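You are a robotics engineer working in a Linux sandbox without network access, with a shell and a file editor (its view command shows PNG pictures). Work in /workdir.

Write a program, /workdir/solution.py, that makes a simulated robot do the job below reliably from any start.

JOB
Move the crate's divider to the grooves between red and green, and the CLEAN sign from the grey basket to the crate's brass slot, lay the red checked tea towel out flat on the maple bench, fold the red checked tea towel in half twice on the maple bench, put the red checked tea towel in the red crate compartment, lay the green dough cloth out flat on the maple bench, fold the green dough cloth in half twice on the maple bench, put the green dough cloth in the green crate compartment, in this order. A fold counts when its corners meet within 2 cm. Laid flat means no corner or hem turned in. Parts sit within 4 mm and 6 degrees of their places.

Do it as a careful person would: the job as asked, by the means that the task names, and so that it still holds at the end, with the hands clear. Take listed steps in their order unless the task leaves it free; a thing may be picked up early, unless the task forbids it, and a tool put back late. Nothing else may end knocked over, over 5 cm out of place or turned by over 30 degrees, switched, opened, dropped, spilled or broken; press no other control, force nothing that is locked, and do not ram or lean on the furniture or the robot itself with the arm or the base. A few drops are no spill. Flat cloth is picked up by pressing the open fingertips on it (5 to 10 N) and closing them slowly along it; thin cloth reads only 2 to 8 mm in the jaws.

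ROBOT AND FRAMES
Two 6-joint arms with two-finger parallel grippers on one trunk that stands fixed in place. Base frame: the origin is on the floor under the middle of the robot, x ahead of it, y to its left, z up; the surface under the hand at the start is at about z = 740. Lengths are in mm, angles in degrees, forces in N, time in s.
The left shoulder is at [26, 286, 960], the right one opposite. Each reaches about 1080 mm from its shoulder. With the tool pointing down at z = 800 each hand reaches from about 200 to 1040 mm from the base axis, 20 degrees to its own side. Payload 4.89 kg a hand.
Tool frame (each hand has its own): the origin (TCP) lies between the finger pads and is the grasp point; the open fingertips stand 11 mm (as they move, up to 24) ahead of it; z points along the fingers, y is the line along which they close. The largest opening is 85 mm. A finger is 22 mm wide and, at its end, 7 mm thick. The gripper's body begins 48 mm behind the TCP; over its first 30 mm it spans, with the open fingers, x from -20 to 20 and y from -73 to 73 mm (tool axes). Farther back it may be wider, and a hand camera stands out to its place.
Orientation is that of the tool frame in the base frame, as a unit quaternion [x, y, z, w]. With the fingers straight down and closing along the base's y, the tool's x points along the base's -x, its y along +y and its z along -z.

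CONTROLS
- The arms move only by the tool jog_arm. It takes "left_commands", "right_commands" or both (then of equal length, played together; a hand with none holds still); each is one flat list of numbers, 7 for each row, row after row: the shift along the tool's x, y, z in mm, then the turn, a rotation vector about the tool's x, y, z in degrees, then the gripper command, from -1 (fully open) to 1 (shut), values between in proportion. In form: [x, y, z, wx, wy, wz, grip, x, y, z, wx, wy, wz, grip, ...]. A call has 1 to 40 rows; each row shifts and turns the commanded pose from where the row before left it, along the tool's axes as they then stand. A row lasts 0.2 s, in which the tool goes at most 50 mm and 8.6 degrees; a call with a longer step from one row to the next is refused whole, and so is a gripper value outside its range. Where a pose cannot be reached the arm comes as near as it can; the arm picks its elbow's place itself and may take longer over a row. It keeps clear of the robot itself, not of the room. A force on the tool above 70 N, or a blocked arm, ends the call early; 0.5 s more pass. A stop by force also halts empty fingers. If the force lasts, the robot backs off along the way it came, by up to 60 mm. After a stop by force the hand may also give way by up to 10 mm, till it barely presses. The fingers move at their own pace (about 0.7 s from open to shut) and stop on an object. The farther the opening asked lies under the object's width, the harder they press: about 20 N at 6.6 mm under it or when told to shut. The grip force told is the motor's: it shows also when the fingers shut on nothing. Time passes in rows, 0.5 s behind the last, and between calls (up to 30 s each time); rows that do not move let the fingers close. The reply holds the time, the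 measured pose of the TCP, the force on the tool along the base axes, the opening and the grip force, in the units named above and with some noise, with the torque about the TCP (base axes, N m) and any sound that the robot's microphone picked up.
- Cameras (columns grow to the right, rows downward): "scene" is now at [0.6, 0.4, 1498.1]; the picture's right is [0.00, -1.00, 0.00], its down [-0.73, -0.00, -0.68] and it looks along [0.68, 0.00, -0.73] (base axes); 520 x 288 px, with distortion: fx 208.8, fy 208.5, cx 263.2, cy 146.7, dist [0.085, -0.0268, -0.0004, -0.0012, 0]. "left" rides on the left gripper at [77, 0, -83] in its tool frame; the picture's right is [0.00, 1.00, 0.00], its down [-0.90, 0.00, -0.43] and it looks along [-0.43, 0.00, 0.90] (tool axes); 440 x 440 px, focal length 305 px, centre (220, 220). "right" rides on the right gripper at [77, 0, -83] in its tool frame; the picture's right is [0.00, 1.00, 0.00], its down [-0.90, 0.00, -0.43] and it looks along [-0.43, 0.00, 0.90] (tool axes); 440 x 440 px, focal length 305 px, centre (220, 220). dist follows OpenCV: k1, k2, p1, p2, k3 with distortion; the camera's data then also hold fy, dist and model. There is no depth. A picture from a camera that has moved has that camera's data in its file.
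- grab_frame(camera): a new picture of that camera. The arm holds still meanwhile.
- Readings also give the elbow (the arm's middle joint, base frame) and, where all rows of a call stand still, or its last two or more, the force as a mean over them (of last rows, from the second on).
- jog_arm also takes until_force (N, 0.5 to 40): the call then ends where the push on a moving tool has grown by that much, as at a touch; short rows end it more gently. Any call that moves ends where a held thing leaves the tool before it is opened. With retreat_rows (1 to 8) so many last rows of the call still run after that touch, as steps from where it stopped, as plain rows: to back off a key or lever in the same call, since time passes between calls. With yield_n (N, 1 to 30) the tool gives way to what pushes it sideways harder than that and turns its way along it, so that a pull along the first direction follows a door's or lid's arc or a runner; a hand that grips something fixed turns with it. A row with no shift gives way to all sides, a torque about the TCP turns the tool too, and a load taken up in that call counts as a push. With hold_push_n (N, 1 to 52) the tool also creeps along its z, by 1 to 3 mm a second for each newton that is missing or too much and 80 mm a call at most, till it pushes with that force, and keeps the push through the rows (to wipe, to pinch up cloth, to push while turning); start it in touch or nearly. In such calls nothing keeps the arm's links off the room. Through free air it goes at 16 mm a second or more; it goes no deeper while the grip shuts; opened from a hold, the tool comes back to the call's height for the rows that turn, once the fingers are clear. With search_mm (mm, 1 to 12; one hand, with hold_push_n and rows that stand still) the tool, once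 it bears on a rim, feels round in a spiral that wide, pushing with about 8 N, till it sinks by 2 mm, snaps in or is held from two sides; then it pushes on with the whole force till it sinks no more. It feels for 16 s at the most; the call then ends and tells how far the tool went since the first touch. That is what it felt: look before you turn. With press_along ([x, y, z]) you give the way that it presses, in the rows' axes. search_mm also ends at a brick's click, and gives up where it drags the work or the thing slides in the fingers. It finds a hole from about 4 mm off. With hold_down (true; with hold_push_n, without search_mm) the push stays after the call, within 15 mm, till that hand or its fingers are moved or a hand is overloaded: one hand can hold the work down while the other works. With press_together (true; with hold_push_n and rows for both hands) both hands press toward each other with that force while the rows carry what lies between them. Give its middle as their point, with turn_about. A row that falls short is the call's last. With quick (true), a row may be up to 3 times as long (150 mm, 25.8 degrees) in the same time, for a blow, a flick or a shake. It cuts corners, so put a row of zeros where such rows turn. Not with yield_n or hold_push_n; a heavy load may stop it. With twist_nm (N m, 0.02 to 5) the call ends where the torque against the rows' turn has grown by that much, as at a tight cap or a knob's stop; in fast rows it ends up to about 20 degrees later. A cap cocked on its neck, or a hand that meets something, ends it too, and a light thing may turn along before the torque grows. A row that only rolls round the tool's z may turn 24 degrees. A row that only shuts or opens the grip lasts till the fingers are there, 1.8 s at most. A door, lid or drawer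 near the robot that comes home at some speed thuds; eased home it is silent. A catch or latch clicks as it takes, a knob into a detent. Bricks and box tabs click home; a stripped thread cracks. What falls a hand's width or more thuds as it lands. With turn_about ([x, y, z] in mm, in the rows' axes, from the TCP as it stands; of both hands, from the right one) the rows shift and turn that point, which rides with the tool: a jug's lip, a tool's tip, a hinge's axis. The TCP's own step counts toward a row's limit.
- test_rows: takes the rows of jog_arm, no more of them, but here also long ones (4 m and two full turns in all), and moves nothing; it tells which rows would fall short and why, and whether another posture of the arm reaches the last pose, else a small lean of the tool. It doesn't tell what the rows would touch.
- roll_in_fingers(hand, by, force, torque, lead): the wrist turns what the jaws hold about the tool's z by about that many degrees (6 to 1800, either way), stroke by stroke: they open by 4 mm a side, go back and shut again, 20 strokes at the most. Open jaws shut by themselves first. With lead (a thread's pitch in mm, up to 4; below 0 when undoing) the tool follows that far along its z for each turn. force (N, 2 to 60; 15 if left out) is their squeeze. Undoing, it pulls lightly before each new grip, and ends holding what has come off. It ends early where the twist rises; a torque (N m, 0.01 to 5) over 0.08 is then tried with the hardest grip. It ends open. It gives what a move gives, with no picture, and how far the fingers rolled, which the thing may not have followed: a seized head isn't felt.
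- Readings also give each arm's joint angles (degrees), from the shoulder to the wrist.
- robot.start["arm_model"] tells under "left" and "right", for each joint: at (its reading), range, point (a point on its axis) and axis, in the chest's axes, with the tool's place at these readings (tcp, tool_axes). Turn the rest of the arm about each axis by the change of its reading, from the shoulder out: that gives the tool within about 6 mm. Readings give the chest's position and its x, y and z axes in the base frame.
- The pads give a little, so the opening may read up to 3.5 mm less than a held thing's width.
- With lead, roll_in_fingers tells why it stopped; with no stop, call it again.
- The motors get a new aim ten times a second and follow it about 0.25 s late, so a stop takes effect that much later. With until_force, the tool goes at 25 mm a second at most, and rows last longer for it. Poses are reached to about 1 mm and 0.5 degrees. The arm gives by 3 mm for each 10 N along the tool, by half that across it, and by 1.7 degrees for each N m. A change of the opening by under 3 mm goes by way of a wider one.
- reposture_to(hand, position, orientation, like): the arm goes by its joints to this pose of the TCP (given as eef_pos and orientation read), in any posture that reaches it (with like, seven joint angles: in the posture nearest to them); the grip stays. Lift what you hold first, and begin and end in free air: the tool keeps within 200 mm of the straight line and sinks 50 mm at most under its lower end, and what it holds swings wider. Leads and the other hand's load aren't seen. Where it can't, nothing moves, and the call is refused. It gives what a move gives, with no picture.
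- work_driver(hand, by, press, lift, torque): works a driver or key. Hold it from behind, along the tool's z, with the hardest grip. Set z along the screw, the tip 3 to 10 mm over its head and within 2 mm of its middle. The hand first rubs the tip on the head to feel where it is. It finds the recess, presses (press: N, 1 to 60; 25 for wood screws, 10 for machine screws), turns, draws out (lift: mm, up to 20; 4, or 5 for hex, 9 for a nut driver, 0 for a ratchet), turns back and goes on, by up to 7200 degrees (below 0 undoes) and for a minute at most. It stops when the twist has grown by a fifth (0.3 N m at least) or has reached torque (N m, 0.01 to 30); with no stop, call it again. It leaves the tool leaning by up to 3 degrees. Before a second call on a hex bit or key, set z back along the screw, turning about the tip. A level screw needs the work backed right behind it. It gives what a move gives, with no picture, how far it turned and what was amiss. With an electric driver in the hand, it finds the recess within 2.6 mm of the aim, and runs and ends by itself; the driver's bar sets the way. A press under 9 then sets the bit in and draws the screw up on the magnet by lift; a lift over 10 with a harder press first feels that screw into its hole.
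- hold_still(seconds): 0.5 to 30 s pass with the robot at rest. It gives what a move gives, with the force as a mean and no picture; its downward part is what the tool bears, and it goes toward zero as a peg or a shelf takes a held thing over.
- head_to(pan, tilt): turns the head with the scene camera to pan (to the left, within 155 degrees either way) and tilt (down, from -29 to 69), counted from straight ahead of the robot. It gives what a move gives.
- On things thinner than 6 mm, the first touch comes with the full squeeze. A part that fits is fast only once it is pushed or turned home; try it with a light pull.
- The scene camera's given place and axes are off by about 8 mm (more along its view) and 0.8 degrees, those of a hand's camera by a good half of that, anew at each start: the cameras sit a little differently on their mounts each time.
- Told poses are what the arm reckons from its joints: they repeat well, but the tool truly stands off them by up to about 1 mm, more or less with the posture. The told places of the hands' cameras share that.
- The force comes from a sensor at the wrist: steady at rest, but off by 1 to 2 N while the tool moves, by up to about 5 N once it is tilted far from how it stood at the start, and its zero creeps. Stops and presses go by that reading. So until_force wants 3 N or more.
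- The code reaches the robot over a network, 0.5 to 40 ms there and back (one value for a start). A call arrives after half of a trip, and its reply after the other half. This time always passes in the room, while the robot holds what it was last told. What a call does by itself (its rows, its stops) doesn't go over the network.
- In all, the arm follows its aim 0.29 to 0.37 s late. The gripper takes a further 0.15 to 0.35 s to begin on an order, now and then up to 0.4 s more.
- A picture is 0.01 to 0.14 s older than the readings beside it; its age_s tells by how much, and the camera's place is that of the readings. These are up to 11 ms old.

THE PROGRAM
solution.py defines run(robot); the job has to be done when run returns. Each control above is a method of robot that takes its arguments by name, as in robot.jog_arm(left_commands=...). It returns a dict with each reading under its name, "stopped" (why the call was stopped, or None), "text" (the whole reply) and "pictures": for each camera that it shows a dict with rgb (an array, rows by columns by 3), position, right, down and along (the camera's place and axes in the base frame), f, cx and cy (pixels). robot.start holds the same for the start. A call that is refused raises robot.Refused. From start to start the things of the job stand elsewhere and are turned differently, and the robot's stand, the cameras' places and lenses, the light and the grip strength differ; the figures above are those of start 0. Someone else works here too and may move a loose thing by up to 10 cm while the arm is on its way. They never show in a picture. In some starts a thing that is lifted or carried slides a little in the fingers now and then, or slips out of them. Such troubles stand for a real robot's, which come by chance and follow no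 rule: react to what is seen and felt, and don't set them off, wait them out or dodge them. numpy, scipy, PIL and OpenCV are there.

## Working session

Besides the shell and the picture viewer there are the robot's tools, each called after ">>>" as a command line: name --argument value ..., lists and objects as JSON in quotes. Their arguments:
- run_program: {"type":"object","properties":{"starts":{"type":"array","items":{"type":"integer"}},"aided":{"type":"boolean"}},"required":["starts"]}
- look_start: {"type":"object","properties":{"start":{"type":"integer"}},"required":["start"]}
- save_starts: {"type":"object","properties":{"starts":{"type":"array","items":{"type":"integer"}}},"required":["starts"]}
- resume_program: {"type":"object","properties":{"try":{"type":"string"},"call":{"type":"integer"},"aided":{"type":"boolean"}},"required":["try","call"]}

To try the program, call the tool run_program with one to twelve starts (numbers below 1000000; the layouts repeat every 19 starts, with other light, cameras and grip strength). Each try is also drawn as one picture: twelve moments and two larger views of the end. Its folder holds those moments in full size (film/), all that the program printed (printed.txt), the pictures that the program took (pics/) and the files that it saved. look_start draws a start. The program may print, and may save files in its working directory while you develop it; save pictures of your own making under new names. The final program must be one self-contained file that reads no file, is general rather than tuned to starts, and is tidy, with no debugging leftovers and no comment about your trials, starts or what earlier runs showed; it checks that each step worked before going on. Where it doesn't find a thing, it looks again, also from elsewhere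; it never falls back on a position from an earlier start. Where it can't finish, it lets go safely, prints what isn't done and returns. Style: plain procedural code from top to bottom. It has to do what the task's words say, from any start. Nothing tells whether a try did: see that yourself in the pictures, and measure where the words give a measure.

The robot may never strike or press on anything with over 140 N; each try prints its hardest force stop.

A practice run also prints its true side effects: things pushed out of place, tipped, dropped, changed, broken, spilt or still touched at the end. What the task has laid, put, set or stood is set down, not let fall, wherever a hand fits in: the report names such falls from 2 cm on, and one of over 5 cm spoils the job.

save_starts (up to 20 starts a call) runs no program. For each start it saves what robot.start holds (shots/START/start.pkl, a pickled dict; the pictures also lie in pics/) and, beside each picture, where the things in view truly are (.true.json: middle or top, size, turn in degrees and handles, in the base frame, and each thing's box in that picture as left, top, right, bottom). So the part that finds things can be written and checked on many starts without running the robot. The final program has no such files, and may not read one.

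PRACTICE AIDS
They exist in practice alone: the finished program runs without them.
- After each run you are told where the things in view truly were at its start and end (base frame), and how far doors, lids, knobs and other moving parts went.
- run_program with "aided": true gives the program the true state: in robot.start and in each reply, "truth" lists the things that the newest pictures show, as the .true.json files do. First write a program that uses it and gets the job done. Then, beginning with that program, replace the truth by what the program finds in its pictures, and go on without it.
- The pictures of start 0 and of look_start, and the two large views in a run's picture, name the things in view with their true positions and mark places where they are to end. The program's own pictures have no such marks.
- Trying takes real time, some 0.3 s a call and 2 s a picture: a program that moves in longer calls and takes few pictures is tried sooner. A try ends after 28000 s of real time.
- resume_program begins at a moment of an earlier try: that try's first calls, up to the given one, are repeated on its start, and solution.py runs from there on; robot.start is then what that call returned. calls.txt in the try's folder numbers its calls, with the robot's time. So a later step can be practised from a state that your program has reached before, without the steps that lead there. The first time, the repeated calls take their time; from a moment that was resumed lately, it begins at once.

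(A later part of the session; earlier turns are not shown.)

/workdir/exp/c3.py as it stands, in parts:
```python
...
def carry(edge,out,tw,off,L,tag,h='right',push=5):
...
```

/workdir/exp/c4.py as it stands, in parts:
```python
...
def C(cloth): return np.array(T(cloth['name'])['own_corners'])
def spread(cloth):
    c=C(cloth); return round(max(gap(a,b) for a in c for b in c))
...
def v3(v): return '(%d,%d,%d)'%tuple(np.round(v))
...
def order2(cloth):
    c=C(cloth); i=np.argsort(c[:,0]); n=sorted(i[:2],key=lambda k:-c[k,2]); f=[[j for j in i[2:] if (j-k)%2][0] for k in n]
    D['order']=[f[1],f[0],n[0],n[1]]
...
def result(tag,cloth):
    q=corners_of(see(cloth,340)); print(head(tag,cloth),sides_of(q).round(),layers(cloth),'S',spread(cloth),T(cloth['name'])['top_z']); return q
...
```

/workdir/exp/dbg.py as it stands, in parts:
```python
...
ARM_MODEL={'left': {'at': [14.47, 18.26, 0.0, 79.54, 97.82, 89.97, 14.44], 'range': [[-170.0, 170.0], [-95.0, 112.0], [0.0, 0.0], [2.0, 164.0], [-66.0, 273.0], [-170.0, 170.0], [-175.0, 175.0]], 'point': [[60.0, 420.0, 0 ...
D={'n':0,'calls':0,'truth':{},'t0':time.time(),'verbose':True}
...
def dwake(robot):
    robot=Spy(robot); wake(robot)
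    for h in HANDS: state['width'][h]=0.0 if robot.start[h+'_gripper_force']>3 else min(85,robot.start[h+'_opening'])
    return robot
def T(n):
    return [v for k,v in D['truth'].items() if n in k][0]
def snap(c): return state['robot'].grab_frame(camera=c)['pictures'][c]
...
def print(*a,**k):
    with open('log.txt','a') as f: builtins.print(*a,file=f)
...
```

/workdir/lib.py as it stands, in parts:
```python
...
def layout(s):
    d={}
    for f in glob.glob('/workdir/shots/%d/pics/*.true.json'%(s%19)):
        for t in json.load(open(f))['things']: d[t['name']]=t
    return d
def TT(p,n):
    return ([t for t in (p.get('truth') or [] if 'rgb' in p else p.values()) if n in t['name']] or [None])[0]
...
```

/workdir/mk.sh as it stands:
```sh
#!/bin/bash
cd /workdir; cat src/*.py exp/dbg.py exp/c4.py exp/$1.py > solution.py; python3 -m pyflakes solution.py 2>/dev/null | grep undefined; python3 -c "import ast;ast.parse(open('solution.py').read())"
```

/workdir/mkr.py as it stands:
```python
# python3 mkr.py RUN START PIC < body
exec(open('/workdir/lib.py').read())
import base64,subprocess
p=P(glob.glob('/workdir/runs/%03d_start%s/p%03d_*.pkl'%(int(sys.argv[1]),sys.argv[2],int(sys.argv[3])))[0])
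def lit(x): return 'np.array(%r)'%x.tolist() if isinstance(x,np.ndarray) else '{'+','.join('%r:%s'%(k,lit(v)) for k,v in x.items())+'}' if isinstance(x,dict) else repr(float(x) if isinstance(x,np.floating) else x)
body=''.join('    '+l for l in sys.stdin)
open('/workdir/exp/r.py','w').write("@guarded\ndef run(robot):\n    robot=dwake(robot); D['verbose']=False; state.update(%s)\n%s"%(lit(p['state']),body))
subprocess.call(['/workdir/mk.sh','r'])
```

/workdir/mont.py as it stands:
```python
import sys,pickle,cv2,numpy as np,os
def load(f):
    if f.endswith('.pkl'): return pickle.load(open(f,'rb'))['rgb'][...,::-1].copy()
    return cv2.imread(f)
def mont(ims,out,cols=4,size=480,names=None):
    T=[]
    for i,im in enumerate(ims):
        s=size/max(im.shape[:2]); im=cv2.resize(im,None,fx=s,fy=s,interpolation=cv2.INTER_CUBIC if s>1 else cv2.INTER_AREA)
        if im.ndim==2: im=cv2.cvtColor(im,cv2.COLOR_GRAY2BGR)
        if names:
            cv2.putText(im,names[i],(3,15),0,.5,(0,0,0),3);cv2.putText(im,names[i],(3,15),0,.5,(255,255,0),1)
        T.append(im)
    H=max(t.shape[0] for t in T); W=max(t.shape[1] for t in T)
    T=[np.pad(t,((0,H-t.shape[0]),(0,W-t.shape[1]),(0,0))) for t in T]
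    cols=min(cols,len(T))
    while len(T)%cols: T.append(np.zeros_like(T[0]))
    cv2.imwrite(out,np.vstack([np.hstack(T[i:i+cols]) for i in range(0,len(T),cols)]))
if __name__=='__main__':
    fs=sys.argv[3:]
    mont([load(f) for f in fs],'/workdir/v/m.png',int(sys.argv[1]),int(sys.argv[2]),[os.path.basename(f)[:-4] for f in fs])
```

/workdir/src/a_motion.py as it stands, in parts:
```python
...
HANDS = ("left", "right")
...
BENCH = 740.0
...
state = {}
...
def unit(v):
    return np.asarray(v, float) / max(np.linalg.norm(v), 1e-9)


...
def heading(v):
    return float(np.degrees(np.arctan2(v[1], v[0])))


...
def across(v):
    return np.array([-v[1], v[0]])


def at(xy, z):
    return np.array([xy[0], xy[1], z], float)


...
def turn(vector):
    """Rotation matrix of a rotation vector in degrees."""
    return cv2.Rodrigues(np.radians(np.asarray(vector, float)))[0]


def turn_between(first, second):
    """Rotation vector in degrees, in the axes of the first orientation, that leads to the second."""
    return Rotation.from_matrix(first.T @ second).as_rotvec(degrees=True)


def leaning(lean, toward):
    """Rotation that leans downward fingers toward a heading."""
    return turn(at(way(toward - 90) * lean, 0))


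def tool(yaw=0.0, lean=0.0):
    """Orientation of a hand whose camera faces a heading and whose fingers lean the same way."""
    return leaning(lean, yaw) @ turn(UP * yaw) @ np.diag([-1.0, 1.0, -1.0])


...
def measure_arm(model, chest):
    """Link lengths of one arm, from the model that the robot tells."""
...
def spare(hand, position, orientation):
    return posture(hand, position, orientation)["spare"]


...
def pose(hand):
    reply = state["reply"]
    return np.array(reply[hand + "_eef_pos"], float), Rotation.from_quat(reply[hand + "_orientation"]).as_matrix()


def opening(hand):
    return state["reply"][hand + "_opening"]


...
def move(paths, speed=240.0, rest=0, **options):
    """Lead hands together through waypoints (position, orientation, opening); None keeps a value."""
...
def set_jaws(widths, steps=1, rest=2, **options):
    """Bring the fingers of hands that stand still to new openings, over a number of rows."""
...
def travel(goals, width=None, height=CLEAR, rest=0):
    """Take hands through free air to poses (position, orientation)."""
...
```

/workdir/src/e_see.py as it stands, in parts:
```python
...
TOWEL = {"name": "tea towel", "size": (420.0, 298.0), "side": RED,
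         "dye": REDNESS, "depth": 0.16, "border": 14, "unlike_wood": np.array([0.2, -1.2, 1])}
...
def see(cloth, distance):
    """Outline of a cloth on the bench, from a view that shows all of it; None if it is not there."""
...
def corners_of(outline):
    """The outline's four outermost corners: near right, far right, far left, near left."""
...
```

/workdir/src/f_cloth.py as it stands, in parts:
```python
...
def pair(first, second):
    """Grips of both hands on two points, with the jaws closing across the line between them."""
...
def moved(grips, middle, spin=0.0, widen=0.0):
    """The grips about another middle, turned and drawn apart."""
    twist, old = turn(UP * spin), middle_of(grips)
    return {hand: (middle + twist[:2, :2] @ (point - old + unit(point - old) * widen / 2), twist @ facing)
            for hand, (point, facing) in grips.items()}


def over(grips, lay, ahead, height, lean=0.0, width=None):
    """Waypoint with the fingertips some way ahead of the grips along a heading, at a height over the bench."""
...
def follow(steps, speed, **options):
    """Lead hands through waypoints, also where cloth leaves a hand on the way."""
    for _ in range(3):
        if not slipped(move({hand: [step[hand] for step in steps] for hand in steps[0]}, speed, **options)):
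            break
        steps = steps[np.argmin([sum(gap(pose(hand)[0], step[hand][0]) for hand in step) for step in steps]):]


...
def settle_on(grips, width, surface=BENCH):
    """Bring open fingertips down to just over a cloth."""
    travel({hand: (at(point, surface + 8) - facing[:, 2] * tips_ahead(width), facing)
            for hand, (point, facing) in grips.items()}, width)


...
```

```bash
cd /workdir; cat lib.py; cat pv.py pk.py; ls runs | tail -30
```

```text
import glob,pickle,sys,json,os
for f in sorted(glob.glob('/workdir/src/*.py')): exec(compile(open(f).read(),f,'exec'))
from mont import mont
np.set_printoptions(precision=1,suppress=True,linewidth=200)
def P(f): return pickle.load(open(f,'rb'))
def ortho(p,mid,reach,z=745,step=.5,lines=50):
    G=grid(mid,reach,z,step); im=sample(p,G)[::-1,::-1,::-1].copy()
    def px(q): return (int((mid[1]+reach-q[1])/step),int((mid[0]+reach-q[0])/step))
    if lines:
      for v in range(-1000,1300,lines):
        if abs(v-mid[0])<reach: y=px((v,0))[1]; cv2.line(im,(0,y),(9999,y),(255,255,0),1); cv2.putText(im,str(v),(2,y-2),0,.45,(0,0,0),1)
        if abs(v-mid[1])<reach: x=px((0,v))[0]; cv2.line(im,(x,0),(x,9999),(255,255,0),1); cv2.putText(im,str(v),(x+2,32),0,.45,(0,0,0),1)
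    for t in p.get('truth') or []:
        for i,c in enumerate(t.get('own_corners',[])): cv2.circle(im,px(c),4,(255,0,0),2); cv2.putText(im,str(i),px(c),0,.6,(255,0,0),2)
    return im,px
def marked(p,gamma=.7,s=2):
    im=cv2.resize((255*(p['rgb'][...,::-1]/255.)**gamma).astype(np.uint8),None,fx=s,fy=s,interpolation=cv2.INTER_CUBIC)
    for t in p.get('truth') or []:
        for i,c in enumerate(t.get('own_corners',[])): q=tuple(((project(p,c)+.5)*s).astype(int).tolist()); cv2.circle(im,q,3,(255,0,0),1); cv2.putText(im,str(i),q,0,.5,(255,0,0),1)
    return im
def layout(s):
    d={}
    for f in glob.glob('/workdir/shots/%d/pics/*.true.json'%(s%19)):
        for t in json.load(open(f))['things']: d[t['name']]=t
    return d
def TT(p,n):
    return ([t for t in (p.get('truth') or [] if 'rgb' in p else p.values()) if n in t['name']] or [None])[0]
def TP(p,n):
    t=TT(p,n); q=np.array([*t['centre'][:2],t['yaw']-90.]); return at(world(q,({'l':6.5,'b':-6.2}.get(n[0],0),0)),q[2])
def dirs(run): return sorted(glob.glob('/workdir/runs/%03d_*'%run),key=num)
def num(d): return int(d.split('start')[1].split('/')[0])
# python3 pv.py GLOB cols size
exec(open('/workdir/lib.py').read())
fs=[f for g in sys.argv[3:] for f in sorted(glob.glob(g))]
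mont([marked(P(f),.8) for f in fs],'/workdir/v/m.png',int(sys.argv[1]),int(sys.argv[2]),[f.split('start')[1][:-4] for f in fs])
# python3 pk.py RUN tag(F1|F2|ST) cols size [cloth]
exec(open('/workdir/lib.py').read())
import re
ims=[]
for d in dirs(int(sys.argv[1])):
    for l in open(d+'/log.txt'):
        m=re.match(r'== (%s) (%s) #(\d+)'%(sys.argv[2],(sys.argv[5:] or [r'\w+'])[0]),l)
        if not m: continue
        fs=[f for f in sorted(glob.glob(d+'/p*right.pkl')) if int(f[-13:-10])<=int(m[3])]
        p=P(fs[-1]); t=TT(p,{'tea':'towel','dou':'dough'}[m[2]]); p=remounted(p,p['state']['mounts']['right']); r=175 if m[1]=='F1' else 140
        im,px=ortho(p,t['centre'],r,748,2*r/int(sys.argv[4]),0); cv2.putText(im,'%d %s %s'%(num(d),m[1],m[3]),(3,14),0,.5,(0,0,0),1); ims.append(im)
mont(ims,'/workdir/v/m.png',int(sys.argv[3]),int(sys.argv[4]))
033_start21
033_start23
033_start28
033_start31
033_start34
033_start37
034_start12
034_start15
034_start16
035_start12
036_start0
036_start1
036_start2
036_start3
036_start4
036_start5
037_start1
037_start2
037_start3
037_start4
038_start0
038_start1
038_start11
038_start16
038_start18
038_start2
038_start3
038_start7
039_start2
040_start2
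```

View /workdir/start0/pics/000_scene.png

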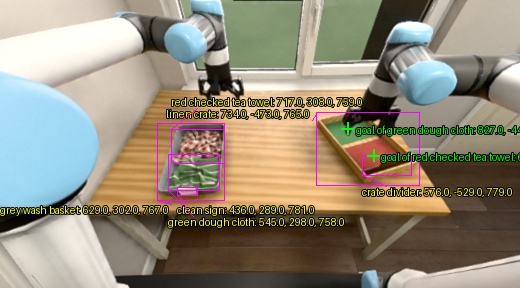

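```bash
cd /workdir
cat > /tmp/t.py <<'E'
exec(open('/workdir/lib.py').read())
exec(open('/workdir/exp/dbg.py').read().split('D={')[0])
state['arms']={h:measure_arm(ARM_MODEL[h],np.array([0,0,960.])) for h in HANDS}
for s in range(19):
    d=layout(s); b=TT(d,'bench'); 
    print(s, b and {k:v for k,v in b.items() if k not in('box','name')})
for near in (295,345,395,445,495):
  for yc in (-60,0):
    for L,W in ((298,210),(280,140)):
        g=pair(np.array([near-5,yc-W/2+14]),np.array([near-5,yc+W/2-14]))
        def sp(ahead,z,lean):
            o=[]
            for h,(p,f) in g.items():
                R=leaning(lean,0)@f; o.append(spare(h,at(p+(ahead,0),740+z)-R[:,2]*24,R))
            return int(min(o))
        print(near,yc,W,[sp(0,0,l) for l in (30,40,50,60)],[sp(L-36,15,-l) for l in (20,30,40,50,55)])
E
python3 /tmp/t.py; cat runs/038_start2/log.txt; grep -n "" runs/038_start2/calls.txt | sed -n 44,60p | cut -c1-150
```

```text
0 {'top': [810.0, -10.0, 740.0], 'size': [1360.0, 830.0], 'yaw': 90.0}
1 {'top': [810.0, 190.0, 740.0], 'size': [1360.0, 830.0], 'yaw': 90.0}
2 {'top': [810.0, -10.0, 740.0], 'size': [1360.0, 830.0], 'yaw': 90.0}
3 {'top': [760.0, 40.0, 740.0], 'size': [1360.0, 830.0], 'yaw': 90.0}
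4 {'top': [810.0, 190.0, 740.0], 'size': [1360.0, 830.0], 'yaw': 90.0}
5 {'top': [760.0, 140.0, 740.0], 'size': [1360.0, 830.0], 'yaw': 90.0}
6 {'top': [710.0, 90.0, 740.0], 'size': [1360.0, 830.0], 'yaw': 90.0}
7 {'top': [860.0, 140.0, 740.0], 'size': [1360.0, 830.0], 'yaw': 90.0}
8 {'top': [760.0, 90.0, 740.0], 'size': [1360.0, 830.0], 'yaw': 90.0}
9 {'top': [860.0, 190.0, 740.0], 'size': [1360.0, 830.0], 'yaw': 90.0}
10 {'top': [810.0, 140.0, 740.0], 'size': [1360.0, 830.0], 'yaw': 90.0}
11 {'top': [810.0, 90.0, 740.0], 'size': [1360.0, 830.0], 'yaw': 90.0}
12 {'top': [710.0, 90.0, 740.0], 'size': [1360.0, 830.0], 'yaw': 90.0}
13 {'top': [810.0, -10.0, 740.0], 'size': [1360.0, 830.0], 'yaw': 90.0}
14 {'top': [810.0, -10.0, 740.0], 'size': [1360.0, 830.0], 'yaw': 90.0}
15 {'top': [910.0, 90.0, 740.0], 'size': [1360.0, 830.0], 'yaw': 90.0}
16 {'top': [710.0, -10.0, 740.0], 'size': [1360.0, 830.0], 'yaw': 90.0}
17 {'top': [810.0, 90.0, 740.0], 'size': [1360.0, 830.0], 'yaw': 90.0}
18 {'top': [860.0, 40.0, 740.0], 'size': [1360.0, 830.0], 'yaw': 90.0}
295 -60 210 [-16, -13, 5, 39] [210, 169, 127, 88, 69]
295 -60 140 [-21, -13, 10, 31] [238, 197, 156, 117, 98]
295 0 210 [43, 43, 56, 82] [242, 198, 155, 115, 96]
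295 0 140 [38, 43, 61, 91] [269, 226, 184, 143, 124]
345 -60 210 [8, 6, 23, 49] [168, 125, 83, 43, 24]
345 -60 140 [3, 6, 25, 36] [195, 153, 112, 72, 53]
345 0 210 [63, 60, 72, 98] [197, 153, 110, 69, 49]
345 0 140 [59, 60, 75, 95] [224, 180, 137, 97, 77]
395 -60 210 [38, 33, 45, 62] [124, 81, 38, -1, -20]
395 -60 140 [34, 31, 46, 51] [151, 108, 67, 26, 7]
395 0 210 [89, 83, 92, 117] [152, 107, 63, 22, 2]
395 0 140 [85, 82, 94, 107] [178, 134, 91, 50, 30]
445 -60 210 [73, 64, 72, 83] [80, 36, -6, -47, -66]
445 -60 140 [69, 62, 72, 73] [106, 63, 21, -19, -38]
445 0 210 [120, 111, 117, 137] [106, 61, 17, -24, -44]
445 0 140 [116, 110, 118, 126] [132, 87, 44, 2, -16]
495 -60 210 [111, 99, 103, 111] [35, -9, -52, -93, -113]
495 -60 140 [108, 98, 103, 102] [61, 18, -24, -65, -85]
495 0 210 [154, 143, 146, 160] [60, 14, -29, -71, -91]
495 0 140 [151, 142, 146, 151] [86, 40, -2, -44, -64]
## {'w1': 40, 'bias': 3, 'w2': 0, 'part': 0.33}
  #36 jog 36r 15s t=73 l [690.5, 142.6, 1083.0] F[-0.2, -2.0, 0.0] o2.1 g35.0 r [689.3, -223.7, 1082.0] F[0.2, 1.8, -0.6] o2.9 g34.7 stopped in row 34 (right hand): the force on the tool changed by as mu 
  #45 jog 7r 5s t=108 l [489.7, 146.6, 1082.0] F[-0.2, -1.7, 0.2] o2.5 g35.0 r [489.7, -227.5, 1081.7] F[0.1, 1.6, -0.2] o2.5 g35.1 stopped in row 7 (right hand): the force on the tool changed by as muc 
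== flat tea #49 t=124 85/21 99/9
== F1 tea #57 t=149 [302. 201. 306. 211.] in-out far (-7,-1,4) near (0,-8,0)
==    hang in-out far (-3,-4,20) near (3,-9,-1)  top-bot (-22,7,18) [5.5, 3.2]
== F2 tea #70 t=188 [161. 224. 153. 209.] in-out far (36,-16,0) near (-6,-10,-1)  top-bot (12,1,3) S 39
==    carry in-out far (-8,-1,24) near (-3,-13,-1)  top-bot (-16,7,16) [85.1, 7.2]
== ST tea #79 t=222 in-out far (33,-16,1) near (-25,-1,-1)  top-bot (-27,4,1) S 87 0.2 810.0
  #98 jog 17r 2s t=305 l [722.7, 93.2, 788.2] F[0.6, 1.5, -0.8] o60.4 g0.1 r [722.4, -173.9, 785.1] F[1.3, 0.2, -1.6] o59.7 g0.0 stopped in row 3 (right hand): the held thing left the tool; the comma 
== flat dou #100 t=309 87/26 100/17
== F1 dou #108 t=336 [281. 141. 285. 135.] in-out far (2,-7,1) near (13,-1,14)
==    hang in-out far (12,-15,19) near (-15,8,35)  top-bot (-29,0,-5) [4.0, 4.8]
== F2 dou #121 t=386 [145. 151. 139. 139.] in-out far (16,-15,0) near (15,8,16)  top-bot (-20,-7,0) S 37
==    carry in-out far (0,-11,14) near (-22,11,22)  top-bot (1,-11,-17) [85.1, 8.4]
  #128 jog 14r 7s t=409 r [453.2, -468.8, 793.1] F[-0.9, -0.8, -0.4] o30.0 g0.0  ['right hand out of reach, approached as far as the ']
== ST dou #130 t=414 in-out far (37,-28,0) near (14,10,14)  top-bot (-19,-11,0) S 59 0.28 786.0
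44:44 105.8 s jog_arm
45:45 107.7 s jog_arm
46:46 112.4 s jog_arm
47:47 120.1 s jog_arm
48:48 124.2 s jog_arm
49:49 124.2 s grab_frame
50:50 127.6 s jog_arm
51:51 134.3 s jog_arm
52:52 135.8 s jog_arm
53:53 139.3 s jog_arm
54:54 143.6 s jog_arm
55:55 145.7 s jog_arm
56:56 148.8 s jog_arm
57:57 148.9 s grab_frame
58:58 153.0 s jog_arm
59:59 153.9 s jog_arm
60:60 160.4 s jog_arm
```

```bash
cd /workdir && cat > exp/c5.py <<'E'
def tr(tag,cloth,cam='right'):
    snap(cam); print('==   ',tag,'#%d'%D['calls'],*[v3(c-(0,0,740)) for c in C(cloth)[D['order']]],'S',spread(cloth),[opening(h) for h in HANDS])
def shove(grips, width, goals, push=5):
    settle_on(grips, width, BENCH + 6)
    move({h: [(None, None, None)] for h in grips}, rest=6, hold_push_n=push)
    move({h: [(at(g[h][0] + pose(h)[0][:2] - grips[h][0], pose(h)[0][2]), g[h][1], None) for g in goals] for h in grips}, 100, hold_push_n=push)
def overhang(cloth,q,out=26):
    e=unit(q[3]-q[0]); g=pair(q[0]+e*20-across(e)*48,q[3]-e*20-across(e)*48)
    G=moved(g,np.array([state['bench'][0]-out+48,state['work'][1]]),90-heading(e))
    shove(g,0,[G]); return corners_of(see(cloth,400))
def clamp(g,lean=50,z=3):
    def back(d,w=None): return over(g,0,-d*np.sin(np.radians(lean)),z+d*np.cos(np.radians(lean)),lean,w)
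    travel({h:s[:2] for h,s in back(45).items()},56)
    follow([back(0)],80,rest=1); set_jaws({h:0 for h in g},rest=0)
def foldB(cloth,q,hh=.75,end=50):
    near=state['bench'][0]; L=cloth['size'][1]
    g=pair(np.array([near-4,q[0][1]+15]),np.array([near-4,q[3][1]-15])); clamp(g); tr('clamped',cloth)
    far=(q[1]+q[2])/2; d=L-(far[0]-near+4); r=L/2-d; print('##',d,r)
    st=[over(g,0,r-r*np.cos(t),3+8*t/np.pi+hh*r*np.sin(t),50-(50+end)*t/np.pi) for t in np.linspace(0,np.pi,13)[1:]]
    follow(st[:6],100,rest=1); tr('top',cloth,'scene')
    follow(st[6:],100,rest=2); tr('down',cloth); snap('left')
    follow([over(g,0,2*r+a,11+z,-end,w) for a,z,w in ((1,2,14),(2,4,14),(3,5,14),(4,5.5,14),(40,22,14),(60,70,14))],60,rest=1); tr('out',cloth)
    return result('F2',cloth)
E
sed -i 's#exp/c4.py#exp/c4.py exp/c5.py#' mk.sh
python3 mkr.py 38 2 57 <<'E'
cloth=TOWEL; state['bench'][0]=395
q=corners_of(see(cloth,400)); order2(cloth); tr('begin',cloth)
q=overhang(cloth,q); print('##',q.round().tolist()); tr('over',cloth)
foldB(cloth,q)
E
```

```text
(no output)
```

>>> resume_program --try "038_start2" --call 57 --aided true

```text
start 2: the program ran to its end; ended at 187 s after 25 calls; force stops 0; side effects: none; picture: runs/041_start2/film.png
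truly, at the start (base frame, mm): linen crate middle [693.0, -387.0, 765.0], turned -163.0 degrees; crate divider middle [741.0, -547.0, 779.0], turned -163.0 degrees; clean sign middle [432.0, 245.0, 781.0], turned -87.0 degrees; red checked tea towel middle [713.0, 262.0, 759.0], its own corners [[805.0, 376.0, 746.0], [609.0, 366.0, 768.0], [649.0, 149.0, 747.0], [806.0, 160.0, 749.0]], 32% lying open; maple bench top [810.0, -10.0, 740.0], turned 90.0 degrees; red crate compartment top [722.0, -481.0, 746.0], turned -163.0 degrees; green dough cloth middle [541.0, 252.0, 758.0], its own corners [[613.0, 339.0, 767.0], [441.0, 341.0, 753.0], [455.0, 148.0, 745.0], [640.0, 162.0, 745.0]], 46% lying open; green crate compartment top [665.0, -291.0, 746.0], turned -163.0 degrees; grey wash basket middle [625.0, 256.0, 767.0], turned -87.0 degrees
truly, at the end (base frame, mm): linen crate middle [635.0, -441.0, 765.0], turned -92.0 degrees; crate divider middle [803.0, -445.0, 779.0], turned -92.0 degrees; clean sign middle [409.0, 348.0, 781.0], turned -90.0 degrees; red checked tea towel middle [561.0, -34.0, 746.0], its own corners [[664.0, -158.0, 741.0], [434.0, -36.0, 747.0], [446.0, -33.0, 747.0], [656.0, -158.0, 744.0]], 36% lying open; maple bench top [810.0, -10.0, 740.0], turned 90.0 degrees; red crate compartment top [734.0, -444.0, 746.0], turned -92.0 degrees; green dough cloth middle [521.0, 350.0, 758.0], its own corners [[616.0, 434.0, 745.0], [424.0, 444.0, 753.0], [426.0, 250.0, 745.0], [624.0, 255.0, 745.0]], 50% lying open; green crate compartment top [536.0, -438.0, 746.0], turned -92.0 degrees; grey wash basket middle [602.0, 349.0, 767.0], turned -90.0 degrees
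```

```bash
cd /workdir && cat runs/041_start2/log.txt; python3 pv.py 4 440 'runs/041_start2/p*.pkl'
```

```text
==    begin #3 (738,-122,5) (745,-121,1) (446,-124,2) (446,-132,2) S 299 [85.1, 84.7]
## [[390.0, -146.0], [672.0, -155.0], [672.0, 47.0], [390.0, 64.0]]
==    over #11 (664,-155,5) (672,-154,1) (373,-137,3) (372,-146,3) S 300 [85.1, 84.7]
  #13 jog 4r 1s t=169 l [360.7, 48.9, 767.9] F[-0.3, 0.1, 0.2] o56.4 g0.1 r [358.1, -130.8, 771.1] F[-3.4, -0.4, -1.4] o56.0 g0.0  ['right hand out of reach, approached as far as the ']
==    clamped #15 (664,-155,4) (672,-154,1) (374,-137,7) (375,-145,12) S 299 [1.5, 0.0]
## 16.5 132.5
==    top #17 (658,-157,4) (666,-157,1) (402,-59,6) (409,-55,7) S 282 [0.8, 0.0]
  #18 jog 14r 5s t=176 l [605.1, 48.1, 854.4] F[0.0, 0.3, 1.6] o0.0 g27.6 r [605.3, -130.5, 855.4] F[0.7, 1.3, 1.8] o0.0 g28.4 stopped in row 7 (left hand): the held thing left the tool; the comman 
==    down #20 (656,-158,5) (664,-158,1) (434,-37,7) (446,-34,7) S 260 [0.0, 0.0]
==    out #23 (656,-158,4) (664,-158,1) (434,-36,7) (446,-33,7) S 260 [14.1, 14.1]
== F2 tea #25 t=187 [197. 205. 188. 215.] in-out far (8,0,-3) near (-12,-3,0)  top-bot (-210,125,3) S 260 773.0
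```

View /workdir/v/m.png

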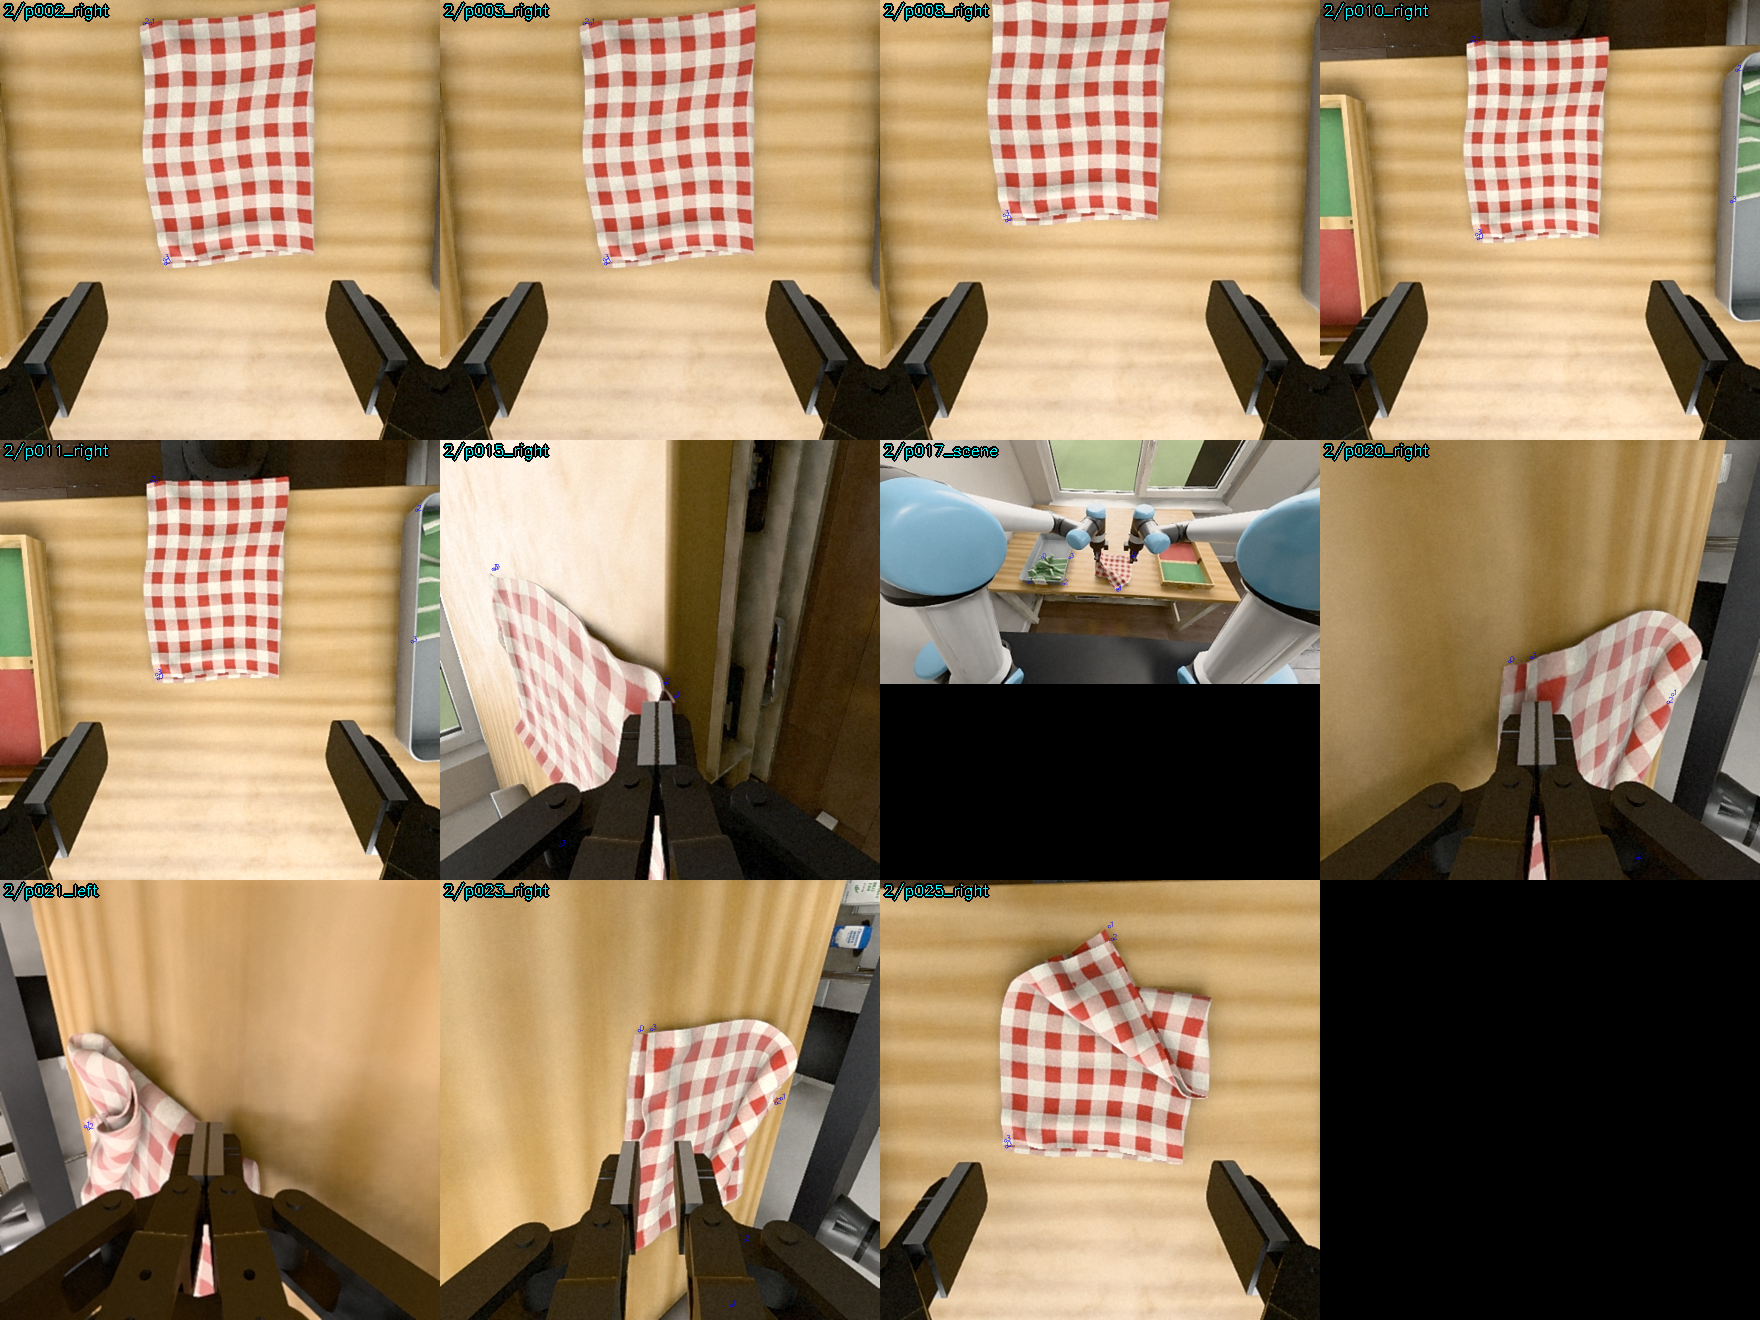

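```bash
cd /workdir && cat > exp/e27.py <<'E'
@guarded
def run(robot):
    robot=dwake(robot); D['verbose']=False
    travel({'left':(at((560,400),1020),tool(-45))})
    def probe(tag,p,R):
        a,Ra=pose('right'); rows=[]; n=8; sp=turn_between(Ra,R)
        for i in range(n): rows+=[*((Ra@turn(sp*i/n)).T@(p-a)/n),*(sp/n),0]
        o=robot.test_rows(right_commands=[float(x) for x in rows]); print(tag,int(spare('right',p,R)),o['text'][:330].replace('\n',' '))
    travel({'right':(at((400,-130),850),tool(90))})
    print(state['reply']['right_joint angles'] if 'right_joint angles' in state['reply'] else list(state['reply']))
    for near in (395,295):
      for y in (-130,-60):
        for lean in (20,30,40,50):
            R=leaning(lean,0)@tool(90); probe('B %d %d %d'%(near,y,lean),at((near-4,y),743)-R[:,2]*24,R)
        for yaw in (45,70):
          for roll in (90,-90):
            R=leaning(50,yaw)@tool(yaw+roll); probe('A %d %d yaw %d %d'%(near,y,yaw,roll),at((near-12,y),743)-R[:,2]*24,R)
E
./mk.sh e27
```

```text
(no output)
```

>>> run_program --starts '[2]'

```text
start 2: the program ran to its end; ended at 6 s after 34 calls; force stops 0; side effects: none; picture: runs/042_start2/film.png
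truly, at the start (base frame, mm): linen crate middle [693.0, -387.0, 765.0], turned -163.0 degrees; crate divider middle [741.0, -547.0, 779.0], turned -163.0 degrees; clean sign middle [432.0, 245.0, 781.0], turned -87.0 degrees; red checked tea towel middle [713.0, 262.0, 759.0], its own corners [[805.0, 376.0, 746.0], [609.0, 366.0, 768.0], [649.0, 149.0, 747.0], [806.0, 160.0, 749.0]], 32% lying open; maple bench top [810.0, -10.0, 740.0], turned 90.0 degrees; red crate compartment top [722.0, -481.0, 746.0], turned -163.0 degrees; green dough cloth middle [541.0, 252.0, 758.0], its own corners [[613.0, 339.0, 767.0], [441.0, 341.0, 753.0], [455.0, 148.0, 745.0], [640.0, 162.0, 745.0]], 46% lying open; green crate compartment top [665.0, -291.0, 746.0], turned -163.0 degrees; grey wash basket middle [625.0, 256.0, 767.0], turned -87.0 degrees
truly, at the end (base frame, mm): linen crate middle [693.0, -387.0, 765.0], turned -163.0 degrees; crate divider middle [741.0, -547.0, 779.0], turned -163.0 degrees; clean sign middle [432.0, 245.0, 781.0], turned -87.0 degrees; red checked tea towel middle [713.0, 262.0, 759.0], its own corners [[805.0, 376.0, 746.0], [609.0, 366.0, 768.0], [649.0, 149.0, 747.0], [806.0, 160.0, 749.0]], 32% lying open; maple bench top [810.0, -10.0, 740.0], turned 90.0 degrees; green dough cloth middle [541.0, 252.0, 758.0], its own corners [[613.0, 339.0, 767.0], [441.0, 341.0, 753.0], [455.0, 148.0, 745.0], [640.0, 162.0, 745.0]], 46% lying open; grey wash basket middle [625.0, 256.0, 767.0], turned -87.0 degrees
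```

```bash
cd /workdir && cut -c1-300 runs/042_start2/log.txt
```

```text
[23.1, 8.3, 0.0, 129.1, 137.4, 90.1, -66.8]
B 395 -130 20 76 every row is in reach
B 395 -130 30 56 every row is in reach
B 395 -130 40 50 every row is in reach
B 395 -130 50 60 right hand would fall short: row 8 (row 8: the arm would meet the robot's body; short by 4.0 mm and 2.0 degrees; no clear posture reaches the last pose from here; it does with the tool turned by [-10.0, 0.0, -11.0] degrees about the base axes)
A 395 -130 yaw 45 90 -19 right hand would fall short: row 7, 8 (row 7: the arm would meet the robot's body; short by 6.0 mm and 4.0 degrees; no clear posture reaches the last pose from here; it does with the tool turned by [11.0, -11.0, 0.0] degrees about the base axes)
A 395 -130 yaw 45 -90 -19 right hand would fall short: row 7, 8 (row 7: the arm would meet the robot's body; short by 7.0 mm and 10.0 degrees; no clear posture reaches the last pose from here; it does with the tool turned by [-11.0, 11.0, 0.0] degrees about the base axes)
A 395 -130 yaw 70 90 -24 right hand would fall short: row 8 (row 8: the arm would meet the robot's body; short by 9.0 mm and 8.0 degrees; no clear posture reaches the last pose from here; it does with the tool turned by [14.0, -5.0, 0.0] degrees about the base axes)
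A 395 -130 yaw 70 -90 -24 right hand would fall short: row 8 (row 8: the arm would meet the robot's body; short by 3.0 mm and 4.0 degrees; no clear posture reaches the last pose from here; it does with the tool turned by [-14.0, 5.0, 0.0] degrees about the base axes)
B 395 -60 20 135 every row is in reach
B 395 -60 30 117 every row is in reach
B 395 -60 40 110 every row is in reach
B 395 -60 50 117 every row is in reach
A 395 -60 yaw 45 90 35 right hand would fall short: row 8 (row 8: the arm would meet the robot's body; short by 8.0 mm and 5.0 degrees; no clear posture reaches the last pose from here; it does with the tool turned by [11.0, -11.0, 0.0] degrees about the base axes)
A 395 -60 yaw 45 -90 35 right hand would fall short: row 8 (row 8: the arm would meet the robot's body; short by 7.0 mm and 9.0 degrees; no clear posture reaches the last pose from here; it does with the tool turned by [-11.0, 11.0, 0.0] degrees about the base axes)
A 395 -60 yaw 70 90 28 every row is in reach
A 395 -60 yaw 70 -90 28 every row is in reach
B 295 -130 20 16 every row is in reach
B 295 -130 30 4 every row is in reach
B 295 -130 40 5 every row is in reach
B 295 -130 50 21 right hand would fall short: row 8 (row 8: the arm would meet the robot's body; short by 6.0 mm and 2.0 degrees; no clear posture reaches the last pose from here; it does with the tool turned by [0.0, 15.0, 0.0] degrees about the base axes)
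A 295 -130 yaw 45 90 -62 right hand would fall short: row 5, 6, 7, 8 (row 5: the arm would meet the robot's body; short by 8.0 mm and 3.0 degrees; no clear posture reaches the last pose from here; it does with the tool turned by [-7.0, -7.0, -11.0] degrees about the base axes)
A 295 -130 yaw 45 -90 -62 right hand would fall short: row 5, 6, 7, 8 (row 5: the arm would meet the robot's body; short by 10.0 mm and 9.0 degrees; no clear posture reaches the last pose from here; it does with the tool turned by [-11.0, 11.0, 0.0] degrees about the base axes)
A 295 -130 yaw 70 90 -117 right hand would fall short: row 5, 6, 7, 8 (row 5: the arm would meet the robot's body; short by 13.0 mm and 7.0 degrees; another posture of the arm reaches the last pose)
A 295 -130 yaw 70 -90 -117 right hand would fall short: row 6, 7, 8 (row 6: the arm would meet the robot's body; short by 9.0 mm and 7.0 degrees; another posture of the arm reaches the last pose)
B 295 -60 20 85 every row is in reach
B 295 -60 30 74 every row is in reach
B 295 -60 40 73 every row is in reach
B 295 -60 50 83 right hand would fall short: row 8 (row 8: the arm would meet the robot's body; short by 5.0 mm and 2.0 degrees; no clear posture reaches the last pose from here; it does with the tool turned by [0.0, 15.0, 0.0] degrees about the base axes)
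A 295 -60 yaw 45 90 -7 right hand would fall short: row 7, 8 (row 7: the arm would meet the robot's body; short by 12.0 mm and 5.0 degrees; no clear posture reaches the last pose from here; it does with the tool turned by [-12.0, 3.0, -8.0] degrees about the base axes)
A 295 -60 yaw 45 -90 -7 right hand would fall short: row 6, 7, 8 (row 6: the arm would meet the robot's body; short by 12.0 mm and 10.0 degrees; no clear posture reaches the last pose from here; it does with the tool turned by [-11.0, 11.0, 0.0] degrees about the base axes)
A 295 -60 yaw 70 90 -39 right hand would fall short: row 7, 8 (row 7: the arm would meet the robot's body; short by 22.0 mm and 11.0 degrees; no clear posture reaches the last pose from here; it does with the tool turned by [14.0, -5.0, 0.0] degrees about the base axes)
A 295 -60 yaw 70 -90 -39 right hand would fall short: row 7, 8 (row 7: the arm would meet the robot's body; short by 13.0 mm and 9.0 degrees; no clear posture reaches the last pose from here; it does with the tool turned by [-14.0, 5.0, 0.0] degrees about the base axes)
```

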